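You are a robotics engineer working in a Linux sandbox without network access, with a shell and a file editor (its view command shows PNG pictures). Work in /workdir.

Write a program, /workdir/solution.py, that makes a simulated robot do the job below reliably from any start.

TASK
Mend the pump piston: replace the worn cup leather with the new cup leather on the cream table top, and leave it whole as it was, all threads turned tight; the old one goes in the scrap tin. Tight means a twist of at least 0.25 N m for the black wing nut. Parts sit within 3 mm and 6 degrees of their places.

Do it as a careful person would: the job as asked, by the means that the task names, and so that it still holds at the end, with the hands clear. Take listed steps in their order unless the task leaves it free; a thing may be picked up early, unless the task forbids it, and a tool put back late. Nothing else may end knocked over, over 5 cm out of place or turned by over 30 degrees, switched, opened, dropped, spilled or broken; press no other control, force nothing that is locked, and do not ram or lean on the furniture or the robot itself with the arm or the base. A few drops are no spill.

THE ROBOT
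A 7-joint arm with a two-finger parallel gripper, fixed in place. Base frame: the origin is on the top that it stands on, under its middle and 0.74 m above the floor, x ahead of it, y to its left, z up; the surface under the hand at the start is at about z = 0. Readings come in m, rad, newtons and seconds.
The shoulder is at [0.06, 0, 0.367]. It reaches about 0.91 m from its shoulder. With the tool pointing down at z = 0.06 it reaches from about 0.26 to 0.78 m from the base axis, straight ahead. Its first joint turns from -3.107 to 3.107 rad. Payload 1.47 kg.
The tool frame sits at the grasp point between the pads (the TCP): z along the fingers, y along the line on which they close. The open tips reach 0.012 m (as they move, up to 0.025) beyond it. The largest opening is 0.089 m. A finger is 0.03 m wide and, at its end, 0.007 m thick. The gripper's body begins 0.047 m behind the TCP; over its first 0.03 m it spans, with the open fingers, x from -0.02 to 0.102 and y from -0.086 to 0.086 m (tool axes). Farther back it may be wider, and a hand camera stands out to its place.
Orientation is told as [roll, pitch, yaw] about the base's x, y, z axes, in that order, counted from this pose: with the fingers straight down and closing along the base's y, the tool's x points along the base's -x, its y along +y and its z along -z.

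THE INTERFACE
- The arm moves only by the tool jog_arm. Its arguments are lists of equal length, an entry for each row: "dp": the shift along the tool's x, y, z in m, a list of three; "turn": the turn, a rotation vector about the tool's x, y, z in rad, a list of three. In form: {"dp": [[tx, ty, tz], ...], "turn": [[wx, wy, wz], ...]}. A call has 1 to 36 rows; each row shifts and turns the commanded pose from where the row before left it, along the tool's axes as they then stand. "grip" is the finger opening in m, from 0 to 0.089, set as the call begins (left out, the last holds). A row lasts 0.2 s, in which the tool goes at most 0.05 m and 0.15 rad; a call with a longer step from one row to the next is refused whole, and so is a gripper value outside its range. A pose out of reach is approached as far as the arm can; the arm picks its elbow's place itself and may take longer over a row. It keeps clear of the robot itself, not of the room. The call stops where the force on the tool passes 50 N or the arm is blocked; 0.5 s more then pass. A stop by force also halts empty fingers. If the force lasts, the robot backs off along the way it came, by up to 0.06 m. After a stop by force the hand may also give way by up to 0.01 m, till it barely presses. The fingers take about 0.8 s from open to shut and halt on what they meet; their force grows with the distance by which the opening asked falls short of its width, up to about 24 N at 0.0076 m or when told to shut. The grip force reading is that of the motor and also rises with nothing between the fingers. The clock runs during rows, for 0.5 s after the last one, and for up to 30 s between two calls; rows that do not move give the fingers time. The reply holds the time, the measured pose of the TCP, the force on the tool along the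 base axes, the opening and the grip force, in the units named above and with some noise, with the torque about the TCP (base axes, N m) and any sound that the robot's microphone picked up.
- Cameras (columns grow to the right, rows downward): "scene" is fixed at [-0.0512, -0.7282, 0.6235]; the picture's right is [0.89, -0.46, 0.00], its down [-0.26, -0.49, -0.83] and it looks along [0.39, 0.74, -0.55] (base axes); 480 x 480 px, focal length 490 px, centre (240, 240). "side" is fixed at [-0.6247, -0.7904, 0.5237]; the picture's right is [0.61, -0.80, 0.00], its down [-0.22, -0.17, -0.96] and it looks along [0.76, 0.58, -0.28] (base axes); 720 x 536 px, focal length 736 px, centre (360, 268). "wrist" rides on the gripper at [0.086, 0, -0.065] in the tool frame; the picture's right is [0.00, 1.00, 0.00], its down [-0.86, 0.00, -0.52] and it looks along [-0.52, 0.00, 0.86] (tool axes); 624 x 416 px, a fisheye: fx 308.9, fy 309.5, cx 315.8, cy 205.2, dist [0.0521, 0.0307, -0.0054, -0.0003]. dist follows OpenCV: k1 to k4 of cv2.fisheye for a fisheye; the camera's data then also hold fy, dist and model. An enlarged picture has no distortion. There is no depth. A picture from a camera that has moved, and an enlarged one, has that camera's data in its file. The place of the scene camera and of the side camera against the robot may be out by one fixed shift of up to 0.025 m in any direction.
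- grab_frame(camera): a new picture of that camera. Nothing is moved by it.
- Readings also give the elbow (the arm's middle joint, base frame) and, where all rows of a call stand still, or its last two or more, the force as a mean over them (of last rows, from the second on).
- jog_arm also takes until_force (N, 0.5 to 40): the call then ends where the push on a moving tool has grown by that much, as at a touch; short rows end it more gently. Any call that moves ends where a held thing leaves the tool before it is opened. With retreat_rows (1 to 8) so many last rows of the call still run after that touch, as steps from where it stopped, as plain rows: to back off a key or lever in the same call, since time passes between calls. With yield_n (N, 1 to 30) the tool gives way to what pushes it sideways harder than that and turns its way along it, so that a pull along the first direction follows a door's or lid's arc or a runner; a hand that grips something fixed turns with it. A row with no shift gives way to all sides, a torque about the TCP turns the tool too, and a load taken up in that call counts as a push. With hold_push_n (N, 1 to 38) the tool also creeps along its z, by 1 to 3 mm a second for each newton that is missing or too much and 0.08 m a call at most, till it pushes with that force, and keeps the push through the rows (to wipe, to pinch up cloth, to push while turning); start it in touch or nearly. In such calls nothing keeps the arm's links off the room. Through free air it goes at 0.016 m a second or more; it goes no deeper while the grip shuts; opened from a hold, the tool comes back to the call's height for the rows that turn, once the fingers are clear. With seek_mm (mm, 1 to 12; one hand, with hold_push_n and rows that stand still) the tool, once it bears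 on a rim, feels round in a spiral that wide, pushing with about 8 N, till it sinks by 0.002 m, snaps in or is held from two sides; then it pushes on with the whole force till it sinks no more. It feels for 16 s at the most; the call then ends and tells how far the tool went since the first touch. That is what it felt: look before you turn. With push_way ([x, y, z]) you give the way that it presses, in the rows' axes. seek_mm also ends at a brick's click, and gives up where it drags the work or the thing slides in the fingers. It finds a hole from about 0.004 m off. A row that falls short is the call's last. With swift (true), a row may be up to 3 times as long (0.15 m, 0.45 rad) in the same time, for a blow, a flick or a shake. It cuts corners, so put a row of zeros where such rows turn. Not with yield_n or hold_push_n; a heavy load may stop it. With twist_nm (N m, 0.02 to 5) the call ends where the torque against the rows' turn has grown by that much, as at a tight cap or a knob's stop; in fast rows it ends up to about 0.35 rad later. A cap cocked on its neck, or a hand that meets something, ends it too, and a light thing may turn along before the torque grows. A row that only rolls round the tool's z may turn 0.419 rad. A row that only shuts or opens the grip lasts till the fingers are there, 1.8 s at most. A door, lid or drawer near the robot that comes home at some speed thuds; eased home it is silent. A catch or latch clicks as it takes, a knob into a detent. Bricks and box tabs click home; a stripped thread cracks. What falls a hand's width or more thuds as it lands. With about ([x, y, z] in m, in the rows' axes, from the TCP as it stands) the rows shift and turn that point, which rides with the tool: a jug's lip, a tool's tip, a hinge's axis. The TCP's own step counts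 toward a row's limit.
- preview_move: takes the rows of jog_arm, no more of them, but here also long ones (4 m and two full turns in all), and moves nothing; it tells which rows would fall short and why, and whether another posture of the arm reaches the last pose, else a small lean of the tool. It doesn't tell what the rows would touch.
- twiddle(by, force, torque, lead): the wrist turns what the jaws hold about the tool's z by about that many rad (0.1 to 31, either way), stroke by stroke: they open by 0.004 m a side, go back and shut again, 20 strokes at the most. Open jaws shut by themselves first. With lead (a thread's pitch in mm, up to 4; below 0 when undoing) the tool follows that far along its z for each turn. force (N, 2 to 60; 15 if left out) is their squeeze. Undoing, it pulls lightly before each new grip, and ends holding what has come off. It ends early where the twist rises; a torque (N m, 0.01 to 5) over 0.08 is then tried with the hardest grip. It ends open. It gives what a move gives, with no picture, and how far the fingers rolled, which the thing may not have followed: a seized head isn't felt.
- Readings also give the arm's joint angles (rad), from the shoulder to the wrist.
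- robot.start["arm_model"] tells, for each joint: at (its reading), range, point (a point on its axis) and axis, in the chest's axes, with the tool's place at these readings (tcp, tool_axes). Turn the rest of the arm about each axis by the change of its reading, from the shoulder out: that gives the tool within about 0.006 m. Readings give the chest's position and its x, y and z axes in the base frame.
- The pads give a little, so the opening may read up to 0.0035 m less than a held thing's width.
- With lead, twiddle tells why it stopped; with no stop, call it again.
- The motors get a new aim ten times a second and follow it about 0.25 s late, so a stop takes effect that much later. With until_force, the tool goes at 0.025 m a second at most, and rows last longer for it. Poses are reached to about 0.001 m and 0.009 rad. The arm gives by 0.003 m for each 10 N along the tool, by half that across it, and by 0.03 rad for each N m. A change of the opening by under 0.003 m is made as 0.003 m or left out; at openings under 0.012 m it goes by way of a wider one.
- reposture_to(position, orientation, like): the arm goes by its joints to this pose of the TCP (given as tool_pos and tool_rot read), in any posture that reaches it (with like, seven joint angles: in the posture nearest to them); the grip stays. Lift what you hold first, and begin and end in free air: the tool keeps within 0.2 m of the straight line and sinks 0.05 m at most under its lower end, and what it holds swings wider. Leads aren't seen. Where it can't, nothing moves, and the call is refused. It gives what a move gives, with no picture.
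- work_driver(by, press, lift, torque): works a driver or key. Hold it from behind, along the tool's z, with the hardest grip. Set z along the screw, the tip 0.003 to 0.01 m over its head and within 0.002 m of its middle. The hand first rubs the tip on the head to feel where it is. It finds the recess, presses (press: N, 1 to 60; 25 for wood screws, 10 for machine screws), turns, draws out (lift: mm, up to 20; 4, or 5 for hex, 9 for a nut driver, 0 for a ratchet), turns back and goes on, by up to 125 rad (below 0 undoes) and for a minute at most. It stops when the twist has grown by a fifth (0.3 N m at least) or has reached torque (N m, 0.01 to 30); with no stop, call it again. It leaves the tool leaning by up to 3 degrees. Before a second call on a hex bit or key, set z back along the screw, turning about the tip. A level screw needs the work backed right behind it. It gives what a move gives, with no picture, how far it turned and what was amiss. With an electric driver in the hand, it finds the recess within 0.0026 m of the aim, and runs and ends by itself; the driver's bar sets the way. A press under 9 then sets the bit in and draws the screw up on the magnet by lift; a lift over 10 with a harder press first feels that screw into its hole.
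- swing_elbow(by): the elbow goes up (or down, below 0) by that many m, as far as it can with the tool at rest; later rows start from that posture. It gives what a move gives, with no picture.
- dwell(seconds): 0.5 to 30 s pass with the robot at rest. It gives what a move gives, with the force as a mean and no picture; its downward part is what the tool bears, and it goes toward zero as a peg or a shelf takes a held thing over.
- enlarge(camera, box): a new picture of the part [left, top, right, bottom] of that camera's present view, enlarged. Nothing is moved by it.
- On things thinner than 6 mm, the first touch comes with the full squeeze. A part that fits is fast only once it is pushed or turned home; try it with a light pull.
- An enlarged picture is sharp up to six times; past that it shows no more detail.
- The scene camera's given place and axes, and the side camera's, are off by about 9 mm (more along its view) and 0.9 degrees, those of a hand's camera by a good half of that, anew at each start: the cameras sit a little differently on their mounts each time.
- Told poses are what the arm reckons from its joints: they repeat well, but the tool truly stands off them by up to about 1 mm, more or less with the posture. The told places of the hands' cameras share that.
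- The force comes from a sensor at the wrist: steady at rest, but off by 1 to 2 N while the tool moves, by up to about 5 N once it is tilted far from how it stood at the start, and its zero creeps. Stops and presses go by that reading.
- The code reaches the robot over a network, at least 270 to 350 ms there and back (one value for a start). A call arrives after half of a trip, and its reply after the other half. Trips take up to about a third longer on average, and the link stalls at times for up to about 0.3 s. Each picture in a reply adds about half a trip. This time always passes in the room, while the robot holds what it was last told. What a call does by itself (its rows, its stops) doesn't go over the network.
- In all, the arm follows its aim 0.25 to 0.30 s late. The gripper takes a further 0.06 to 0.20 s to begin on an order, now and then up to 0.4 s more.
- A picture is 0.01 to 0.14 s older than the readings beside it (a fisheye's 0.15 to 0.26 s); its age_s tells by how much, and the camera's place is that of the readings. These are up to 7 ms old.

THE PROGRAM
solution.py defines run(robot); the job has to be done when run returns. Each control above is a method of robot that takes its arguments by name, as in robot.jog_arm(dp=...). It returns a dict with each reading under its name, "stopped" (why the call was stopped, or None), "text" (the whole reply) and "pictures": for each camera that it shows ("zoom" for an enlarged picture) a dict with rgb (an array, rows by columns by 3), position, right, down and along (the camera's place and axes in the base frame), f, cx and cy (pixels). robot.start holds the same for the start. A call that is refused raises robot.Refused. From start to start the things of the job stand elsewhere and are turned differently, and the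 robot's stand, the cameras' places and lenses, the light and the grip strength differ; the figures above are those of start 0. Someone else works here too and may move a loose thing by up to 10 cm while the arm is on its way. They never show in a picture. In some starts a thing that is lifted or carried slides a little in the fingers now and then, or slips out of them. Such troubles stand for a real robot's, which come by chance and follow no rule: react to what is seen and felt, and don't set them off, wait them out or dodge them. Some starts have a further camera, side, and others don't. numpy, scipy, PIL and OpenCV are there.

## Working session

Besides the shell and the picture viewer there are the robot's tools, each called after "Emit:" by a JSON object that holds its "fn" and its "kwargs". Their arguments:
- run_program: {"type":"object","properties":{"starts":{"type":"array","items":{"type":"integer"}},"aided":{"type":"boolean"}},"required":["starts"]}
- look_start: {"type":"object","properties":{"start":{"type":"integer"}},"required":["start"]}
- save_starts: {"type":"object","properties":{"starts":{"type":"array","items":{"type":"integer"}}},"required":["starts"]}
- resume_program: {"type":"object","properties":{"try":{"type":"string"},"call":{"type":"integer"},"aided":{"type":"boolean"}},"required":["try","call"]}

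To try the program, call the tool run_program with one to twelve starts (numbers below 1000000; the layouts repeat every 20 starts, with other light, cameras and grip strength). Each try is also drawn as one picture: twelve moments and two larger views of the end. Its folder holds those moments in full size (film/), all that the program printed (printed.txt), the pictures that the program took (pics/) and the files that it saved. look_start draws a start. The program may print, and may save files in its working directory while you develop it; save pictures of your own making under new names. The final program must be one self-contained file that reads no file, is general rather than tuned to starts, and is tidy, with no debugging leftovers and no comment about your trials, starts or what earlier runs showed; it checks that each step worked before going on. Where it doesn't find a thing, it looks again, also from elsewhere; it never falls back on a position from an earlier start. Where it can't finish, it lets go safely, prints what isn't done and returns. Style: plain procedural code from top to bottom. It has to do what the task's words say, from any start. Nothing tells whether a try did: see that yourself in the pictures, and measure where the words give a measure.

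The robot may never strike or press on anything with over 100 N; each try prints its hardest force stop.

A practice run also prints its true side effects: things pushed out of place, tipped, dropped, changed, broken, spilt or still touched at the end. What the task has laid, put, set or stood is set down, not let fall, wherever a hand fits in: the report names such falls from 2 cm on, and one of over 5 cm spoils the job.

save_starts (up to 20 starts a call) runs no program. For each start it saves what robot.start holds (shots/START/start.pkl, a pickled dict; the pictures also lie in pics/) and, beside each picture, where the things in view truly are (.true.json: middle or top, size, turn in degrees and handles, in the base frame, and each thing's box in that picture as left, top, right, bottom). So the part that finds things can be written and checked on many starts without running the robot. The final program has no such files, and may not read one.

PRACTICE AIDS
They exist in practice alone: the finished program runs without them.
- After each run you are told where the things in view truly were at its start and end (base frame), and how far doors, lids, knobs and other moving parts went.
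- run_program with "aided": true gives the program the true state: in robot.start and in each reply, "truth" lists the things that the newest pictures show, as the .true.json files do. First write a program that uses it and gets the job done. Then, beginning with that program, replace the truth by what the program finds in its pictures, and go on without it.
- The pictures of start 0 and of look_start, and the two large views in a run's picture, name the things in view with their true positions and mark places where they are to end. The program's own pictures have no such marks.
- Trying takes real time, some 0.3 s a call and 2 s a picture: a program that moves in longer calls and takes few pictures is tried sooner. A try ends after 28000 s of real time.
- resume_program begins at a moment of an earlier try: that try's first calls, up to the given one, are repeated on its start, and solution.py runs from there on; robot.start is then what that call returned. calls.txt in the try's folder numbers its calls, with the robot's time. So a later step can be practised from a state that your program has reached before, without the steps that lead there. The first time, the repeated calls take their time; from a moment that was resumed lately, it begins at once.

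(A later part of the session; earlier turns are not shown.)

View /tmp/a.png

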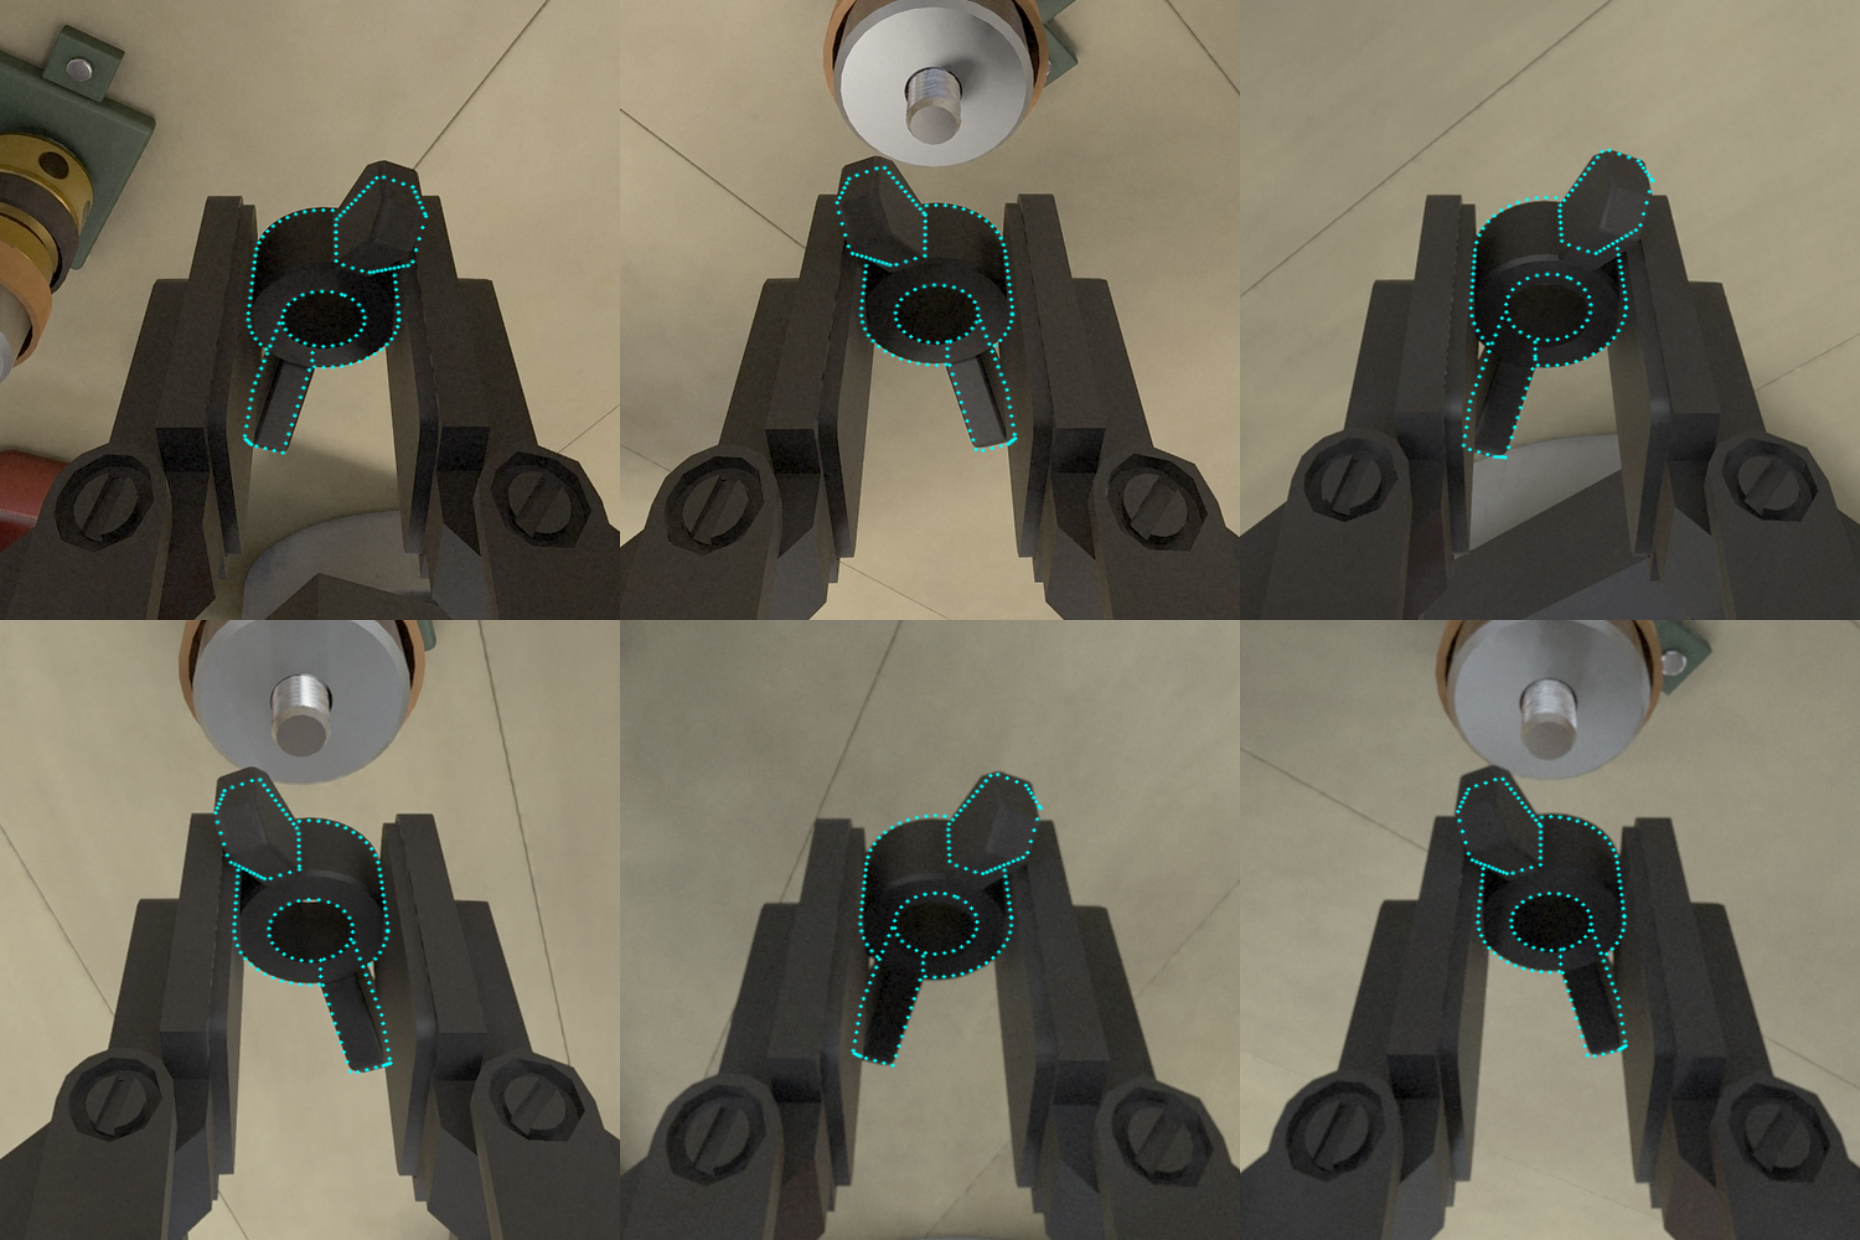

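```bash
cd /workdir; wc -l dev/main.py; sed -n 1,480p dev/main.py
```

```text
924 dev/main.py
"""Mend the pump piston: take it apart, swap the worn cup leather for the new one and screw it together again.

All things are found with the wrist camera: roughly by colour, then exactly by fitting their outlines.
A hand pose is a TCP position, a heading (where the camera side points) and a lean (fingers toward that side).
"""
from types import SimpleNamespace

import cv2
import numpy as np
from scipy.optimize import least_squares, minimize
from scipy.spatial.transform import Rotation

UP = np.array([0.0, 0.0, 1.0])
FLAT = np.array([1.0, 1.0, 0.0])
DOWNWARD = np.diag([-1.0, 1.0, -1.0])
SHOULDER = np.array([0.06, 0.0, 0.0])
REST = [0.0] * 6

CARRY = 0.18            # TCP height at which a held part clears the rod
HIGH = 0.32             # TCP height that clears everything on the table
ROD_TOP = 0.112
THREAD_START = 0.108    # height of the nut's foot where its thread takes
HALF_PITCH = 0.000875
HUB_FLAT = np.pi / 8    # the hub has flats at this angle to the wings
TIGHT = 0.7             # N m
TIN_FLOOR = 0.004
SURVEYS = [(0.42, (-1.35, -0.72, -0.09, 0.54, 1.17)), (0.52, (-1.9, -1.05, -0.4, 0.25, 0.9, 1.7))]

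st = SimpleNamespace()


class Unfinished(Exception):
    """A step could not be done."""


# ---------------------------------------------------------------- the things

def turned(*rings):
    """Corner points of a round convex solid with the given (radius, height) rings."""
    a = np.linspace(0, 2 * np.pi, 48, endpoint=False)
    return np.vstack([np.c_[r * np.cos(a), r * np.sin(a), np.full_like(a, z)] for r, z in rings])


def slab(x, y, corner, z):
    """Corner points of a level rectangle with round corners."""
    a = np.linspace(0, 2 * np.pi, 24, endpoint=False) + np.pi / 24
    return np.c_[np.sign(np.cos(a)) * (x - corner) + corner * np.cos(a),
                 np.sign(np.sin(a)) * (y - corner) + corner * np.sin(a), np.full_like(a, z)]


def disc(height):
    return [turned((0.0066, height)), turned((0.021, height)), turned((0.023, height - 0.002), (0.023, 0.002))]


# Shapes are lists of convex solids, the upper ones first, with the foot at z = 0.
WING = np.array([(x, y, z) for y in (-0.0026, 0.0026)
                 for x, z in [(0.011, 0.002), (0.026, 0.008), (0.028, 0.016), (0.023, 0.02), (0.011, 0.011)]])
NUT = [turned((0.0063, 0.012)), WING, WING * [-1, 1, 1], turned((0.0115, 0.012), (0.0115, 0))]
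CUP = [turned((0.0065, 0.004)), turned((0.025, 0.015)), turned((0.028, 0.015), (0.028, 0.003), (0.025, 0))]
TIN = [slab(0.062, 0.052, 0.009, 0.035), slab(0.065, 0.055, 0.012, 0.035)]
PISTON = [turned((0.005, 0.112), (0.006, 0.111)), *[solid + 0.098 * UP for solid in NUT[1:]],
          turned((0.021, 0.098)), turned((0.023, 0.096)), turned((0.028, 0.085), (0.028, 0.073)),
          turned((0.028, 0.055), (0.028, 0.043)), turned((0.026, 0.04), (0.026, 0.016))]

# Patterns are lists of rings: colour, height, inner and outer radius, share of the ring in that colour.
PISTON_PATTERN = [('green', 0.016, 0.028, 0.04, 0.5), ('tan', 0.08, 0.02, 0.03, 0.4),
                  ('grey', 0.1, 0, 0.02, 0.8), ('table', 0, 0.08, 0.09, 0.9)]


def part(name, shape, colour, width, held, tips, seat):
    """A loose part: its width free and in the grip, the finger tips' height over its foot, its seat on the rod."""
    height = max(solid[:, 2].max() for solid in shape)
    pattern = [(colour, 0.8 * height, 0.008, width / 2, 0.8), ('ground', 0, 0.038, 0.046, 1)]
    return SimpleNamespace(name=name, shape=shape, pattern=pattern, width=width, held=held, tips=tips, seat=seat,
                           radius=0.028, height=height, place=None, yaw=0.0)


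def make_things():
    st.nut = part('wing nut', NUT, 'grey', 0.026, 0.0212, 0.0028, 0.098)
    st.keeper = part('iron keeper', disc(0.024), 'grey', 0.046, 0.0458, 0.0135, 0.074)
    st.upper = part('upper leather', CUP, 'tan', 0.056, 0.051, 0.006, 0.070)
    st.spacer = part('brass spacer', disc(0.026), 'brass', 0.046, 0.0458, 0.0135, 0.044)
    st.worn = part('worn leather', CUP, 'dark', 0.056, 0.051, 0.007, 0.040)
    st.new = part('new leather', CUP, 'tan', 0.056, 0.051, 0.007, 0.040)
    st.tin = SimpleNamespace(name='scrap tin', shape=TIN, radius=0.08, height=0.035, place=None, yaw=0.0,
                             pattern=[('red', 0.02, 0, 0.064, 0.95), ('table', 0, 0.095, 0.105, 1)])
    st.things = [st.nut, st.keeper, st.upper, st.spacer, st.worn, st.new, st.tin]


# ---------------------------------------------------------------- geometry and motion

def wrap(angle, period=2 * np.pi):
    return (angle + period / 2) % period - period / 2


def rotation(vector):
    return Rotation.from_rotvec(vector).as_matrix()


def apart(a, b):
    """Level distance."""
    return np.linalg.norm((a - b)[..., :2], axis=-1)


def azimuth(point):
    return np.arctan2(point[..., 1] - SHOULDER[1], point[..., 0] - SHOULDER[0])


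def around(angle, radius, z):
    return SHOULDER + [radius * np.cos(angle), radius * np.sin(angle), z]


def at_height(point, z):
    return point * FLAT + z * UP


def hand_axes(heading, lean=0.0):
    return rotation((heading + np.pi) * UP) @ DOWNWARD @ rotation([0, lean, 0])


def tips_beyond(opening):
    """How far the finger tips reach past the TCP; they swing on an arc."""
    return np.sqrt(0.055 ** 2 - (opening / 2 - 0.009) ** 2) - 0.03


def note(reply):
    """Keep the readings of a reply; tell whether the call ran to its end."""
    st.reply = reply
    st.pos = np.array(reply['tool_pos'])
    st.axes = Rotation.from_euler('xyz', reply['tool_rot']).as_matrix() @ DOWNWARD
    st.opening = reply['gripper_width']
    roughly = azimuth(st.pos) - reply['joint angles'][6]
    st.heading = roughly + wrap(np.arctan2(st.axes[0, 1], -st.axes[1, 1]) - roughly)
    st.lean = np.arctan2(st.axes[2, 0], -st.axes[2, 2])
    return not reply.get('stopped')


def jog(rows, **options):
    """Run rows of [shift, turn] in the tool's axes."""
    rows = np.array(rows, float)
    for first in range(0, len(rows), 36):
        some = rows[first:first + 36]
        if not note(st.robot.jog_arm(dp=some[:, :3].tolist(), turn=some[:, 3:].tolist(), **options)):
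            return False
    return True


def set_grip(opening):
    jog([REST] * 2, grip=opening)


def line_to(goal, shares):
    """Points of the straight way to a goal, bent outward where it would pass close to the base."""
    points = st.pos + np.outer(shares, goal - st.pos)
    least = np.interp(shares, [0, 1], [min(apart(p, SHOULDER), 0.27) for p in (st.pos, goal)])
    stretch = np.maximum(least / apart(points, SHOULDER), 1)
    return points + (points - SHOULDER) * FLAT * (stretch - 1)[:, None]


def move(goal, heading=None, lean=None, step=0.04, **options):
    """Go to a hand pose; tell whether nothing stopped the move."""
    heading = st.heading if heading is None else heading
    lean = st.lean if lean is None else lean
    swings = st.heading - azimuth(st.pos), heading - azimuth(goal)

    def poses(count):
        shares = np.linspace(0, 1, count + 1)
        points = line_to(goal, shares)
        return points, azimuth(points) + np.interp(shares, [0, 1], swings), np.interp(shares, [0, 1], [st.lean, lean])

    points, headings, leans = poses(100)
    count = 100 * max(np.linalg.norm(np.diff(points, axis=0), axis=1).max() / step,
                      np.hypot(np.diff(headings), np.diff(leans)).max() / 0.13)
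    rows, pos, axes = [], st.pos, st.axes
    for point, *angles in list(zip(*poses(int(count) + 1)))[1:]:
        rows.append([*(point - pos) @ axes, *Rotation.from_matrix(axes.T @ hand_axes(*angles)).as_rotvec()])
        pos, axes = point, hand_axes(*angles)
    return jog(rows + [REST], **options)


def settle(goal, heading, lean):
    """Take out what a longer move has left over."""
    for _ in range(2):
        if np.linalg.norm(st.pos - goal) < 0.0007:
            return
        move(goal, heading, lean)


def feel_to(goal, heading=None, lean=None):
    """Go slowly toward a goal; tell whether something was touched."""
    return not move(goal, heading, lean, step=0.005, until_force=4)


def rise(z=CARRY):
    if st.pos[2] < z - 0.005:
        move(at_height(st.pos, z))


def travel(goal, heading, lean=0.0, **options):
    """Go to a pose at carrying height or above, over whatever is tall; tell whether the hand got there."""
    rise()
    way = line_to(goal, np.linspace(0, 1, 30))
    between = way[(apart(way, st.pos) > 0.05) & (apart(way, goal) > 0.05) & (apart(way, st.rod) > 0.15)]
    if len(between) and free_space(between - 0.04 * UP).min() < 0.005 and min(st.pos[2], goal[2]) < HIGH - 0.01:
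        rise(HIGH)
        move(at_height(goal, max(goal[2], HIGH)), heading, lean)
    return move(goal, heading, lean, **options) and np.linalg.norm(st.pos - goal) < 0.01


def take_working_posture():
    """Bring the elbow up, so that the wrist can roll far both ways wherever the hand is."""
    side = azimuth(st.pos)
    move(around(side, 0.42, 0.42), side + np.clip(st.heading - side, -1.5, 1.5), 0.0, grip=0.089)
    for radius, swing in [(0.42, st.heading - side), (0.42, 0.0), (0.35, 0.0), (0.5, 0.0)]:
        try:
            note(st.robot.reposture_to(position=around(side, radius, 0.42).tolist(),
                                       orientation=[0, 0, wrap(side + swing + np.pi)],
                                       like=[side, -0.2, 0, 2.0, 0, 1.3, -swing]))
            return
        except st.robot.Refused:
            continue


# ---------------------------------------------------------------- pictures

def camera(pic, mount):
    """True place and axes of the wrist camera, given how it sits on its mount (shift and turn)."""
    axes = np.array([pic['right'], pic['down'], pic['along']]).T
    return pic['position'] + axes @ mount[:3], axes @ rotation(mount[3:])


def project(pic, points):
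    eye, axes = camera(pic, st.mount)
    x, y, z = np.moveaxis((points - eye) @ axes, -1, 0)
    if 'dist' in pic:
        side = np.hypot(x, y) + 1e-9
        angle = np.minimum(np.arctan2(side, z), 1.5)
        scale = angle * np.polyval([*pic['dist'][::-1], 1], angle ** 2) / side
    else:
        scale = 1 / np.maximum(z, 1e-3)
    return np.stack([pic['cx'] + pic['f'] * x * scale, pic['cy'] + pic.get('fy', pic['f']) * y * scale], -1)


def sample(image, pic, points):
    """What an image of a picture's size holds where the points show; zero outside it."""
    pixels = project(pic, points).astype(np.float32)
    values = cv2.remap(image, pixels.reshape(-1, pixels.shape[-2], 2), None, cv2.INTER_LINEAR)
    return values.reshape(pixels.shape[:-1] + image.shape[2:])


def picture():
    return st.robot.grab_frame(camera='wrist')['pictures']['wrist']


def close_up(point, radius):
    """An enlarged picture of the surroundings of a point."""
    lens = st.robot.start['pictures']['wrist']
    shift, axes = st.axes @ st.camera_shift, st.axes @ st.camera_axes
    now = dict(lens, position=st.pos + shift, right=axes[:, 0], down=axes[:, 1], along=axes[:, 2])
    pixels = project(now, point + radius * np.vstack([axes.T[:2], -axes.T[:2]]))
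    size = np.array(lens['rgb'].shape[1::-1])
    box = np.r_[np.clip(pixels.min(0), 0, size - 40), np.clip(pixels.max(0), 40, size)]
    return st.robot.enlarge(camera='wrist', box=[int(v) for v in box])['pictures']['zoom']


def tints(pic):
    """Redness, yellowness and lightness of each pixel, on a log scale."""
    log = np.log(cv2.GaussianBlur(pic['rgb'].astype(np.float32), (0, 0), 1.0) + 3)
    return np.dstack([log[..., 0] - log[..., 1], log[..., 1] - log[..., 2], log.mean(2)])


def learn_table_colour(pics):
    near = np.array([around(a, r, 0) for a in np.arange(-1.5, 1.3, 0.04) for r in np.arange(0.2, 0.52, 0.01)])
    red, yellow, light = np.vstack([sample(tints(pic), pic, near) for pic in pics]).T
    cream = (abs(red - 0.08) < 0.22) & (yellow > 0.1) & (yellow < 0.6) & (light > 3.3)
    if cream.sum() < 100:
        raise Unfinished('the table top was not found')
    st.table = np.median(red[cream]), np.median(yellow[cream])


def colours(pic):
    """Masks of the colours that matter, judged against the table's colour."""
    red, yellow, light = np.moveaxis(tints(pic), -1, 0)
    red, yellow = (red - st.table[0]) / st.table[1], yellow / st.table[1] - 1
    cream = (abs(red) < 0.45) & (yellow > -0.33) & (yellow < 0.5)
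    light = light - (np.median(light[cream]) if cream.any() else 0)
    table = cream & (light > -1.1)
    scarlet = (red > 1.2) & (yellow < 0.4)
    masks = dict(table=table, thing=~table, red=scarlet, ground=table | scarlet,
                 solid=~table & (red < 0.45) & ((yellow < 0.5) | (red < 0)),
                 tan=(red > 0.6) & (yellow > 0.5 * red) & (yellow < 1.7 * red),
                 brass=(yellow > 0.9) & (yellow > 1.7 * red) & (red > -0.1),
                 green=(red < -0.3) & (yellow > -0.8) & (light < -0.2),
                 grey=(yellow < -0.5) & (abs(red) < 0.7),
                 dark=(light < -0.9) & (red < 1.1) & (yellow < 0.4))
    return {name: cv2.medianBlur(mask.astype(np.float32), 3) for name, mask in masks.items()}


def candidates(pics, pattern, centre, span, cell=0.004):
    """Places on the table around a centre that look like a colour pattern, the best first."""
    steps = np.arange(-span, span, cell)
    grid = centre * FLAT + np.dstack(np.meshgrid(steps, steps, [0.0]))
    scores = []
    for pic in pics:
        masks, score = colours(pic), 1.0
        for colour, z, inner, outer, share in pattern:
            size = int(outer / cell)
            radii = np.hypot(*np.mgrid[-size:size + 1, -size:size + 1]) * cell
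            ring = ((radii >= inner) & (radii <= outer)).astype(np.float32)
            shown = cv2.filter2D(sample(masks[colour], pic, grid + z * UP), -1, ring / ring.sum())
            score = score * (np.minimum(shown / share, 1) + 0.1 * shown) / 1.1
        scores.append(score)
    score = np.max(scores, 0) + 0.3 * np.sum(scores, 0)
    score[(apart(grid, SHOULDER) > 0.87) | (apart(grid, SHOULDER) < 0.12)] = 0
    found = []
    while len(found) < 5 and score.max() > 0.35:
        found.append(grid.reshape(-1, 3)[score.argmax()])
        score[apart(grid, found[-1]) < 0.02 + 1.2 * pattern[0][3]] = 0
    return found


def outline(pic, solids):
    """Points on the visible outlines of convex solids, and the doubled direction of their normals in the picture."""
    points, normals, hulls = [], [], []
    for solid in solids:
        pixels = project(pic, solid).astype(np.float32)
        a = cv2.convexHull(pixels, returnPoints=False)[:, 0]
        b = np.roll(a, -1)
        run_up = np.r_[0, np.cumsum(np.linalg.norm(solid[b] - solid[a], axis=1))]
        marks = np.arange(0, run_up[-1], 0.0015)
        k = np.searchsorted(run_up, marks, 'right') - 1
        spots = solid[a[k]] + (solid[b[k]] - solid[a[k]]) * ((marks - run_up[k]) / np.diff(run_up)[k])[:, None]
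        seen = np.array([all(cv2.pointPolygonTest(hull, tuple(pixel), True) < -1.5 for hull in hulls)
                         for pixel in project(pic, spots)])
        twice = 2 * np.arctan2(*(pixels[b[k]] - pixels[a[k]]).T[::-1])
        points.append(spots[seen])
        normals.append(-np.c_[np.cos(twice), np.sin(twice)][seen])
        hulls.append(pixels[a])
    return np.vstack(points), np.vstack(normals)


def edges(pic):
    """The doubled direction of each pixel's gradient; its length is near 1 on a clear edge of any contrast."""
    log = cv2.GaussianBlur(np.log(pic['rgb'].astype(np.float32) + 12), (0, 0), 1.3)
    dy, dx = np.gradient(log, axis=(0, 1))
    power = (dx * dx + dy * dy).sum(2) + 0.035 ** 2
    return np.dstack([(dx * dx - dy * dy).sum(2) / power, 2 * (dx * dy).sum(2) / power])


def fit(pic, shape, guess, spans, axis=UP, angles=(0.0,)):
    """Fit a shape's outline to a picture: shifted by up to the span vectors, turned about an axis by about one of
    the angles. Gives its place, its angle and the share of the outline that lies on edges."""
    sharp = edges(pic)
    soft = cv2.GaussianBlur(sharp, (0, 0), 0.0007 * pic['f'] / np.linalg.norm(guess - pic['position']))

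    def placed(place, angle):
        return outline(pic, [solid @ rotation(angle * axis).T + place for solid in shape])

    def agreement(field, points, normals):
        return (sample(field, pic, points) * normals).sum(-1).mean(-1)

    spans = np.array(spans)
    lengths = np.linalg.norm(spans, axis=1)
    shares = [np.linspace(-1, 1, 2 * int(np.ceil(length / 0.002)) + 1) for length in lengths]
    shifts = np.stack(np.meshgrid(*shares), -1).reshape(-1, len(spans)) @ spans
    trials = []
    for angle in angles:
        points, normals = placed(guess, angle)
        scores = agreement(soft, points[::3] + shifts[:, None], normals[::3])
        trials.append((scores.max(), angle, guess + shifts[scores.argmax()]))
    _, angle, place = max(trials, key=lambda trial: trial[0])

    freedom = np.c_[0.001 * spans / lengths[:, None], np.zeros(len(spans))]
    if len(angles) > 1:
        freedom = np.vstack([freedom, [0, 0, 0, 0.04]])
    simplex = np.vstack([np.zeros(len(freedom)), 0.7 * np.eye(len(freedom))])
    for field in (soft, sharp):
        points, normals = placed(place, angle)

        def misfit(x):
            change = x @ freedom
            return -agreement(field, (points - place) @ rotation(change[3] * axis).T + place + change[:3], normals)

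        best = minimize(misfit, simplex[0], method='Nelder-Mead',
                        options=dict(initial_simplex=simplex, xatol=0.03, fatol=0.001))
        place, angle = place + best.x @ freedom[:, :3], angle + best.x @ freedom[:, 3]
    return place, angle, -best.fun


def box(level, depth=0.0):
    """Span vectors for a fit."""
    return [span for span in np.diag([level, level, depth]) if span.any()]


# ---------------------------------------------------------------- room for the hand

def survey(radius, azimuths):
    """Pictures from high above all parts of the table."""
    rise(HIGH)
    pics = []
    for side in sorted(azimuths, reverse=bool(azimuth(st.pos) > 0)):
        move(around(side, radius, 0.42), side, 0.55, grip=0.089)
        pics.append(picture())
    return pics


def map_room(pics):
    """Keep, for each survey picture, how far each pixel is from anything solid and from anything but bare table."""
    masks = [colours(pic) for pic in pics]
    hand = cv2.dilate(np.min([mask['thing'] * (1 - mask['red']) for mask in masks], 0), np.ones((9, 9))) > 0

    def distance(mask):
        blocked = cv2.morphologyEx((mask > 0) * np.uint8(1) * ~hand, cv2.MORPH_OPEN, np.ones((3, 3)))
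        return cv2.distanceTransform(1 - blocked, cv2.DIST_L2, 5)

    st.room = [(pic, np.dstack([~hand, distance(mask['solid']), distance(mask['thing'])]).astype(np.float32))
               for pic, mask in zip(pics, masks)]


def seen_clear(points, layer, unseen):
    """The widest clear cone round each point that any survey picture shows."""
    widest, views = 0.0, 0
    for pic, layers in st.room:
        values = sample(layers, pic, points)
        shown = values[..., 0] > 0.99
        cone = values[..., layer] / pic['f'] * np.linalg.norm(points - pic['position'], axis=-1)
        widest, views = np.maximum(widest, cone * shown), views + shown
    return np.where(views < 2, np.maximum(widest, unseen), widest)


def free_space(points):
    return seen_clear(points, 1, 0.05)


def gap_to(points, place, radius, height):
    """Distance from points to an upright cylinder."""
    side, over = apart(points, place) - radius, points[..., 2] - place[2] - height
    return np.hypot(np.maximum(side, 0), np.maximum(over, 0)) + np.minimum(np.maximum(side, over), 0)


def hand_spheres(opening):
    """The hand as spheres: x, y, z in the tool's axes and radius."""
    half, tips = opening / 2, tips_beyond(opening)
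    finger = [(0.01, half + 0.004, tips - 0.005, 0.005), (-0.01, half + 0.004, tips - 0.005, 0.005),
              (0.008, half + 0.008, tips - 0.03, 0.009), (-0.008, half + 0.008, tips - 0.03, 0.009),
              (0, half + 0.024, -0.045, 0.018), (0, 0.05, -0.075, 0.026), (0.08, 0.02, -0.07, 0.024)]
    return np.array([*finger, *(np.array(finger) * [1, -1, 1, 1]), (0.04, 0, -0.075, 0.028), (0, 0, -0.12, 0.045)])


def stance(tcp, opening, ignore=(), headings=None, shun=()):
    """The heading and lean that reach a TCP position with the most room round the hand, and how cramped that is."""
    side = azimuth(tcp)
    swings = np.arange(-2.4, 2.41, 0.15) if headings is None else wrap(np.array(headings) - side)
    choices = np.array([(side + swing, lean) for swing in swings for lean in (0, 0.15, 0.3, 0.45)])
    axes = np.array([hand_axes(*choice) for choice in choices])
    spheres = hand_spheres(opening)
    centres = tcp + spheres[:, :3] @ axes.transpose(0, 2, 1)
    gaps = [free_space(centres), gap_to(centres, SHOULDER, 0.12, 0.1), gap_to(centres, SHOULDER, 0.08, 0.5),
            gap_to(centres, st.rod, 0.012, ROD_TOP), gap_to(centres, st.rod, 0.036, 0.04)]
    gaps += [gap_to(centres, thing.place, thing.radius, thing.height)
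             for thing in st.things if thing.place is not None and not any(thing is other for other in ignore)]
    cramp = (np.maximum(1 - (np.min(gaps, 0) - spheres[:, 3]) / 0.025, 0) ** 2).sum(1)
    stretch = np.linalg.norm(tcp - 0.247 * axes[:, :, 2] - around(side, 0.076, 0.367), axis=1)
    swing = abs(choices[:, 0] - side)
    cost = cramp + 2000 * np.maximum(stretch - 0.632, 0) + 8 * choices[:, 1] + 0.1 * swing + 100 * (swing > 2.6)
    for heading in shun:
        cost += 5 * (abs(wrap(choices[:, 0] - heading, np.pi)) < 0.4)
    return *choices[cost.argmin()], cost.min()


def free_spot(item):
    """A spot of bare table near the piston where the hand can set a part down and take it up again."""
    spots = np.array([around(a, r, 0) for a in np.arange(-1.7, 1.5, 0.05) for r in np.arange(0.27, 0.6, 0.02)])
    taken = [(thing.place, thing.radius + 0.01) for thing in st.things if thing is not item]
    taken += [(st.rod, 0.06)] + [(spot, 0.05) for spot in st.bad_spots]
    room = np.min([seen_clear(spots, 2, 0.0)] + [apart(spots, place) - radius for place, radius in taken], 0)
    worth = np.minimum(room, 0.09) - 0.1 * apart(spots, st.rod)
    best = spots[np.argsort(-worth)[:12]]
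    return min(best, key=lambda spot: round(stance(spot + 0.03 * UP, 0.072, [item])[2]))
```

```bash
cd /workdir; sed -n 480,930p dev/main.py
```

```text
# ---------------------------------------------------------------- finding things

def calibrate(views):
    """The rod's place and the camera's seat on its mount that explain where the piston showed in each view."""
    def misfit(x):
        errors = [x[2:5] / 0.005, x[5:] / 0.007]
        for pic, shown in views:
            eye, axes = camera(pic, x[2:])
            error, ray = (np.r_[x[:2], 0.09] - eye) @ axes - shown, shown / np.linalg.norm(shown)
            errors.append((error - 0.75 * ray * (error @ ray)) / 0.0002)
        return np.concatenate(errors)

    best = least_squares(misfit, np.r_[st.rod[:2], st.mount], x_scale=0.001, loss='soft_l1').x
    st.rod, st.mount = np.r_[best[:2], 0], best[2:]


def measure_piston(guess):
    """Look at what may be the piston from above and from all round; tell whether it is the piston."""
    st.rod, st.mount, views = guess, np.zeros(6), []
    for swing, z in [(-2.1, HIGH), (-2.1, 0.155), (-0.7, 0.155), (0.7, 0.155), (2.1, 0.155), (0.0, 0.22)]:
        heading = azimuth(st.rod) + swing
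        back = 0.04 if z > 0.2 else 0
        move(at_height(st.rod, z) - back * hand_axes(heading)[:, 0], heading, 0.0)
        pic = close_up(st.rod + 0.065 * UP, 0.085)
        if views:
            place, yaw, score = fit(pic, PISTON, st.rod, box(0.014, 0.012), angles=st.nut.yaw + np.array([-0.05, 0.05]))
        else:
            place, yaw, score = fit(pic, PISTON, st.rod, box(0.024, 0.006), angles=np.arange(0, np.pi, 0.2))
        if score > 0.5:
            eye, axes = camera(pic, st.mount)
            views.append((pic, (place + 0.09 * UP - eye) @ axes))
            st.nut.yaw = yaw
            calibrate(views)
        elif not views:
            return False
    return len(views) >= 4


def find_everything():
    pics = []
    for radius, azimuths in SURVEYS:
        pics += survey(radius, azimuths)
        learn_table_colour(pics)
        map_room(pics)
        if st.worn.place is None and any(map(measure_piston, candidates(pics, PISTON_PATTERN, SHOULDER, 0.86)[:3])):
            for item in (st.nut, st.keeper, st.upper, st.spacer, st.worn):
                item.place = st.rod + item.seat * UP
        if st.worn.place is not None:
            for thing in (st.tin, st.new):
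                thing.place = next(iter(sightings(thing, pics, SHOULDER, 0.86)), None)
        missing = [thing.name for thing in st.things if thing.place is None]
        if not missing:
            return
    raise Unfinished('not found: ' + ', '.join(missing))


def sightings(thing, pics, centre, span):
    """Where pictures show something like a thing, apart from the places of the other parts."""
    others = [st.rod] + [other.place for other in st.things[:-1] if other is not thing and other.place is not None]
    return [spot for spot in candidates(pics, thing.pattern, centre, span)
            if thing is st.tin or all(apart(spot, other) > 0.03 for other in others)]


def on_rod(item):
    return apart(item.place, st.rod) < 0.005


def look_at(thing, spot, reach):
    """Look closely for a thing near a spot and note its place; tell whether it is there."""
    threaded = apart(spot, st.rod) < 0.005
    headings = [azimuth(st.rod) - np.pi / 2] if threaded else None
    heading, lean, _ = stance(spot + 0.03 * UP, 0.072, [thing, st.hand, st.tin], headings)
    if apart(st.pos, spot) < 0.02:
        heading, lean = st.heading, st.lean
    travel(at_height(spot, CARRY + 0.04 * (thing is st.tin)), heading, lean)
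    angles = np.arange(0, np.pi, 0.1) if thing is st.nut or thing is st.tin else (0.0,)
    if threaded:
        guess = st.rod + (thing.seat + ROD_TOP) / 2 * UP
        spans = box(0.001, (ROD_TOP - thing.seat) / 2)
    else:
        guess, spans = at_height(spot, 0), box(reach, 0.002)
    pic = close_up(guess + thing.height / 2 * UP, thing.radius + 0.03)
    place, yaw, score = fit(pic, thing.shape, guess, spans, angles=angles)
    if score < 0.45 or threaded and place[2] < thing.seat - 0.004:
        return False
    thing.place, thing.yaw = at_height(st.rod if threaded else place, place[2]), yaw
    return True


def locate(thing):
    """Find a thing anew: where it last was, then round about there, then on the whole table."""
    last = thing.place
    if look_at(thing, last, 0.014):
        return
    side = azimuth(last)
    travel(around(side, np.clip(apart(last, SHOULDER), 0.3, 0.6), HIGH), side, 0.3)
    if any(look_at(thing, spot, 0.014) for spot in sightings(thing, [picture()], last, 0.25)[:2]):
        return
    if thing is not st.tin and look_at(thing, st.rod, 0):
        return
    for radius, azimuths in SURVEYS if st.hand is None else []:
        if any(look_at(thing, spot, 0.014) for spot in sightings(thing, survey(radius, azimuths), SHOULDER, 0.86)):
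            return
    raise Unfinished(f'the {thing.name} was not found')


# ---------------------------------------------------------------- taking and setting down

def holding():
    """Tell whether the part is still between the fingers; if not, note where it left them."""
    item = st.hand
    if item is not None and st.opening < item.held - 0.008:
        item.place, st.hand = at_height(st.pos, 0), None
        set_grip(0.072)
    return st.hand is not None


def take_hold(item):
    """Note how a part sits in the fingers that have shut on it; tell whether they did."""
    if abs(st.opening - item.held) > 0.004:
        return False
    st.hand = item
    st.grip_foot = (item.place - st.pos) @ st.axes
    st.grip_axes = st.axes.T @ rotation(item.yaw * UP)
    return True


def let_go(item):
    st.hand = None
    set_grip(item.width + 0.016)
    rise()


def grip_pose(item, heading, lean):
    """The TCP position at which the pads' ends take a part."""
    pads = item.place + (item.tips + 0.004 + 0.008 * np.sin(lean)) * UP
    return pads - (tips_beyond(item.held) - 0.004) * hand_axes(heading, lean)[:, 2]


def pick_up(item, shun):
    opening = item.width + 0.016
    if on_rod(item):
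        heading, lean = azimuth(st.rod) - np.pi / 2, 0.0
    else:
        headings = item.yaw - HUB_FLAT + np.array([0, np.pi]) if item is st.nut else None
        heading, lean, _ = stance(grip_pose(item, 0, 0), opening, [item], headings, shun)
        shun.append(heading)
    goal = grip_pose(item, heading, lean)
    if not travel(at_height(goal, CARRY), heading, lean, grip=opening):
        return False
    move(at_height(goal, min(goal[2] + 0.035, CARRY)), heading, lean)
    if feel_to(goal, heading, lean) and st.pos[2] > goal[2] + 0.002:
        return False
    settle(goal, heading, lean)
    set_grip(0.0)
    return take_hold(item)


def check_grip():
    """See how the part now sits in the fingers; tell whether it was made out."""
    item = st.hand
    squash = min(st.opening / item.width, 1) if item.shape is CUP else 1
    oval = np.diag([2 - squash ** 0.5, squash, 1]) if item.shape is CUP else st.grip_axes.T @ st.grip_axes
    upright = st.axes @ st.grip_axes
    across = st.axes[:, 1]
    if item.shape is CUP:
        upright = np.c_[np.cross(across, upright[:, 2]), across, upright[:, 2]]
    shape = [(solid - item.height / 2 * UP) @ (upright @ oval).T for solid in item.shape]
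    middle = st.pos + st.axes @ st.grip_foot + item.height / 2 * upright[:, 2]
    spans = st.axes.T * [[0.014], [0.001], [0.012]]
    middle, pitch, score = fit(close_up(middle, 0.052), shape, middle, spans, across, np.arange(-0.6, 0.61, 0.1))
    if score < 0.3:
        return False
    st.grip_axes = rotation([0, pitch, 0]) @ st.grip_axes
    st.grip_foot = (middle - st.pos) @ st.axes - item.height / 2 * st.grip_axes[:, 2]
    return True


def level_lean():
    """The lean at which the held part is upright."""
    return np.arctan2(st.grip_axes[0, 2], -st.grip_axes[2, 2])


def foot_pose(foot, heading, lean):
    """The TCP position that brings the held part's foot to a point."""
    return foot - hand_axes(heading, lean) @ st.grip_foot


def foot_now():
    return st.pos + st.axes @ st.grip_foot


def set_down(spot, heading, lean):
    """Carry the held part to a spot and stand it there; tell whether it stands."""
    item = st.hand
    travel(at_height(foot_pose(spot, heading, lean), CARRY), heading, lean)
    if not holding():
        return False
    if check_grip() and apart(spot, SHOULDER) < 0.65:
        lean = np.clip(level_lean(), -0.5, 0.5)
    move(foot_pose(spot + 0.045 * UP, heading, lean), heading, lean)
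    touched = holding() and feel_to(foot_pose(spot - 0.008 * UP, heading, lean), heading, lean)
    if not holding():
        return False
    if not touched or foot_now()[2] > spot[2] + 0.012:
        st.bad_spots.append(spot)
        rise()
        return False
    item.place = at_height(foot_now(), spot[2])
    let_go(item)
    return True


def park():
    """Stand the held part on a free spot of the table."""
    for _ in range(4):
        spot = free_spot(st.hand)
        heading, lean, _ = stance(spot + 0.03 * UP, 0.072, [st.hand])
        if set_down(spot, heading, lean):
            return True
        if not holding():
            return False
    raise Unfinished(f'there was no free spot for the {st.hand.name}')


def put_in_tin():
    for _ in range(3):
        locate(st.tin)
        if not holding():
            return False
        spot = at_height(st.tin.place, TIN_FLOOR)
        headings = st.tin.yaw + np.pi / 2 + np.array([0, -0.4, 0.4, np.pi, np.pi - 0.4, np.pi + 0.4])
        heading, lean, _ = stance(spot + 0.04 * UP, 0.072, [st.tin, st.hand], headings)
        if set_down(spot, heading, lean):
            return True
        if not holding():
            return False
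    raise Unfinished('the worn leather could not be set down in the tin')


def slide_onto_rod(seat, heading):
    """Thread the held part on the rod, down to a seat; tell whether it got there."""
    item = st.hand
    travel(at_height(foot_pose(st.rod, heading, 0.0), CARRY), heading)
    if not holding():
        return False
    seen = check_grip()
    lean = level_lean()
    usual = tips_beyond(item.held) + item.tips
    if not seen or abs(lean) > 0.12 or abs(st.grip_foot[0]) > 0.008 or abs(st.grip_foot[2] - usual) > 0.005:
        return False
    over = foot_pose(st.rod + (ROD_TOP + 0.005) * UP, heading, lean)
    move(over, heading, lean)
    settle(over, heading, lean)
    for _ in range(3):
        feel_to(at_height(st.pos, st.pos[2] - foot_now()[2] + seat - 0.004))
        if not holding() or foot_now()[2] < seat + 0.0025:
            break
        jog([REST] * 3, hold_push_n=7, seek_mm=4, push_way=(-st.axes[2]).tolist())
    if not holding():
        return False
    item.place = at_height(st.rod, foot_now()[2])
    return item.place[2] < seat + (0.0025 if item is st.nut else 0.008)


# ---------------------------------------------------------------- the wing nut

def stroke(angle, count):
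    """Rows that turn the nut (anticlockwise from above is positive) and follow its thread."""
    return [[0, 0, -HALF_PITCH * angle / np.pi / count, 0, 0, -angle / count]] * count


def pull(distance):
    return [[0, 0, -distance, 0, 0, 0]] + [REST] * 3


def upward_force():
    return st.reply.get('mean force', st.reply['force'])[2]


def reach_for_nut(heading):
    """With open fingers, roll round the nut to a heading and centre on it."""
    angle = heading - st.heading
    jog([REST] + [[0, 0, 0, 0, 0, -angle / 9]] * 9, grip=0.068)
    goal = grip_pose(st.nut, heading, 0.0)
    move(goal, heading, 0.0)
    settle(goal, heading, 0.0)
    jog([REST] * 2)


def unscrew():
    """Turn the nut off the rod in half turns; tell whether it ended up in the fingers."""
    nut, side = st.nut, azimuth(st.rod)
    end = side + np.pi / 2
    heading = side - 0.6 + wrap(nut.yaw + HUB_FLAT - side + 0.6, np.pi)
    travel(at_height(st.rod, CARRY), heading, grip=0.068)
    if feel_to(grip_pose(nut, heading, 0.0), heading, 0.0):
        return False
    for _ in range(24):
        reach_for_nut(heading)
        idle = upward_force()
        ran = jog([REST] + stroke(end - heading, 10) + pull(0.003), grip=0.0)
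        nut.place, nut.yaw = nut.place + HALF_PITCH * (end - heading) / np.pi * UP, end - HUB_FLAT
        if not ran or abs(st.opening - nut.held) > 0.003:
            return False
        if upward_force() > idle - 3:
            nut.place = nut.place + 0.003 * UP
            return take_hold(nut)
        jog([REST, [0, 0, 0.003, 0, 0, 0]], grip=0.068)
        heading = end - np.pi
    raise Unfinished('the wing nut did not come off')


def start_thread(end):
    """Press the held nut on the rod and turn it to a heading; tell whether its thread has taken."""
    down = -st.axes[2]
    angle = st.heading - end
    count = int(abs(angle) / 0.13) + 1
    jog([[0, 0, 0, *(down * angle / count)]] * count, hold_push_n=5, push_way=down.tolist(),
        about=((at_height(st.rod, st.pos[2]) - st.pos) @ st.axes).tolist())
    jog(pull(0.005))
    taken = upward_force() < st.idle - 3.5
    jog([[0, 0, 0.004, 0, 0, 0]])
    return taken


def twist():
    return st.reply['ft_torque'][2] - st.idle_twist


def screw_on():
    """Put the held nut on the rod and turn it down tight; tell whether it is."""
    nut, side = st.nut, azimuth(st.rod)
    first, last = side + np.pi / 2, side - np.pi / 2
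    wings = st.axes @ st.grip_axes[:, 0]
    offset = wrap(np.arctan2(wings[1], wings[0]) - st.heading, np.pi) - HUB_FLAT
    st.idle, st.idle_twist = upward_force(), st.reply['ft_torque'][2]
    if not slide_onto_rod(THREAD_START, first - offset):
        return False
    taken = start_thread(last - offset)
    st.hand, nut.place = None, at_height(st.rod, THREAD_START)
    for _ in range(20):
        if taken:
            nut.place = nut.place - HALF_PITCH * UP
        reach_for_nut(first)
        st.idle, st.idle_twist = upward_force(), st.reply['ft_torque'][2]
        if not taken:
            set_grip(0.0)
            taken = start_thread(last)
        elif not jog([REST] + stroke(-np.pi, 9 if nut.place[2] > nut.seat + 0.003 else 18), grip=0.0, twist_nm=0.3):
            break
        if abs(st.opening - nut.held) > 0.004:
            return False
    else:
        raise Unfinished('the wing nut did not run down its thread')
    firm = 0
    for _ in range(30):
        jog([[0, 0, 0, 0, 0, 0.04 if firm == 0 else 0.015]])
        firm = firm + 1 if twist() > TIGHT else 0
        if firm == 2:
            let_go(nut)
            return True
    return False


def fit_on_rod():
    item = st.hand
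    if item is st.nut:
        return screw_on()
    if not slide_onto_rod(item.seat, azimuth(st.rod) - np.pi / 2):
        return False
    let_go(item)
    return True


# ---------------------------------------------------------------- the job

def seated(item):
    return on_rod(item) and abs(item.place[2] - item.seat) < 0.003


def off_rod(item):
    return not on_rod(item)


def in_tin(item):
    locate(st.tin)
    return (abs((item.place - st.tin.place) @ rotation(st.tin.yaw * UP))[:2] < [0.04, 0.03]).all()


def bring(item, put, arrived):
    """Take a part from wherever it is and put it somewhere, until a look shows that it has arrived."""
    shun, done = [], False
    for _ in range(9):
        locate(item)
        if done and arrived(item):
            return
        taken = unscrew() if item is st.nut and on_rod(item) else pick_up(item, shun)
        if taken:
            shun.clear()
            rise()
        done = holding() and put()
        if holding():
            rise()
            park()
        elif not done:
            let_go(item)
    raise Unfinished(f'the {item.name} could not be put in its place')


def stop_safely():
    """Stand down whatever is held and take the hand away."""
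    try:
        if holding():
            rise()
            park()
    except (Unfinished, st.robot.Refused):
        feel_to(at_height(st.pos, 0.02))
    set_grip(0.072)
    rise(HIGH)


def run(robot):
    st.robot, st.hand, st.mount, st.bad_spots = robot, None, np.zeros(6), []
    note(robot.start)
    eye, axes = camera(robot.start['pictures']['wrist'], st.mount)
    st.camera_shift, st.camera_axes = (eye - st.pos) @ st.axes, st.axes.T @ axes
    make_things()
    steps = [(item, park, off_rod, 'taken off') for item in (st.nut, st.keeper, st.upper, st.spacer)]
    steps += [(st.worn, put_in_tin, in_tin, 'put in the scrap tin')]
    steps += [(item, fit_on_rod, seated, 'fitted') for item in (st.new, st.spacer, st.upper, st.keeper)]
    steps += [(st.nut, fit_on_rod, seated, 'screwed on tight')]
    try:
        take_working_posture()
        find_everything()
        while steps:
            bring(*steps[0][:3])
            steps.pop(0)
        rise(HIGH)
        print('The piston is mended.')
    except (Unfinished, robot.Refused) as reason:
        stop_safely()
        print(f'Stopped: {reason}. Not done:', '; '.join(f'{step[0].name} {step[3]}' for step in steps))
```

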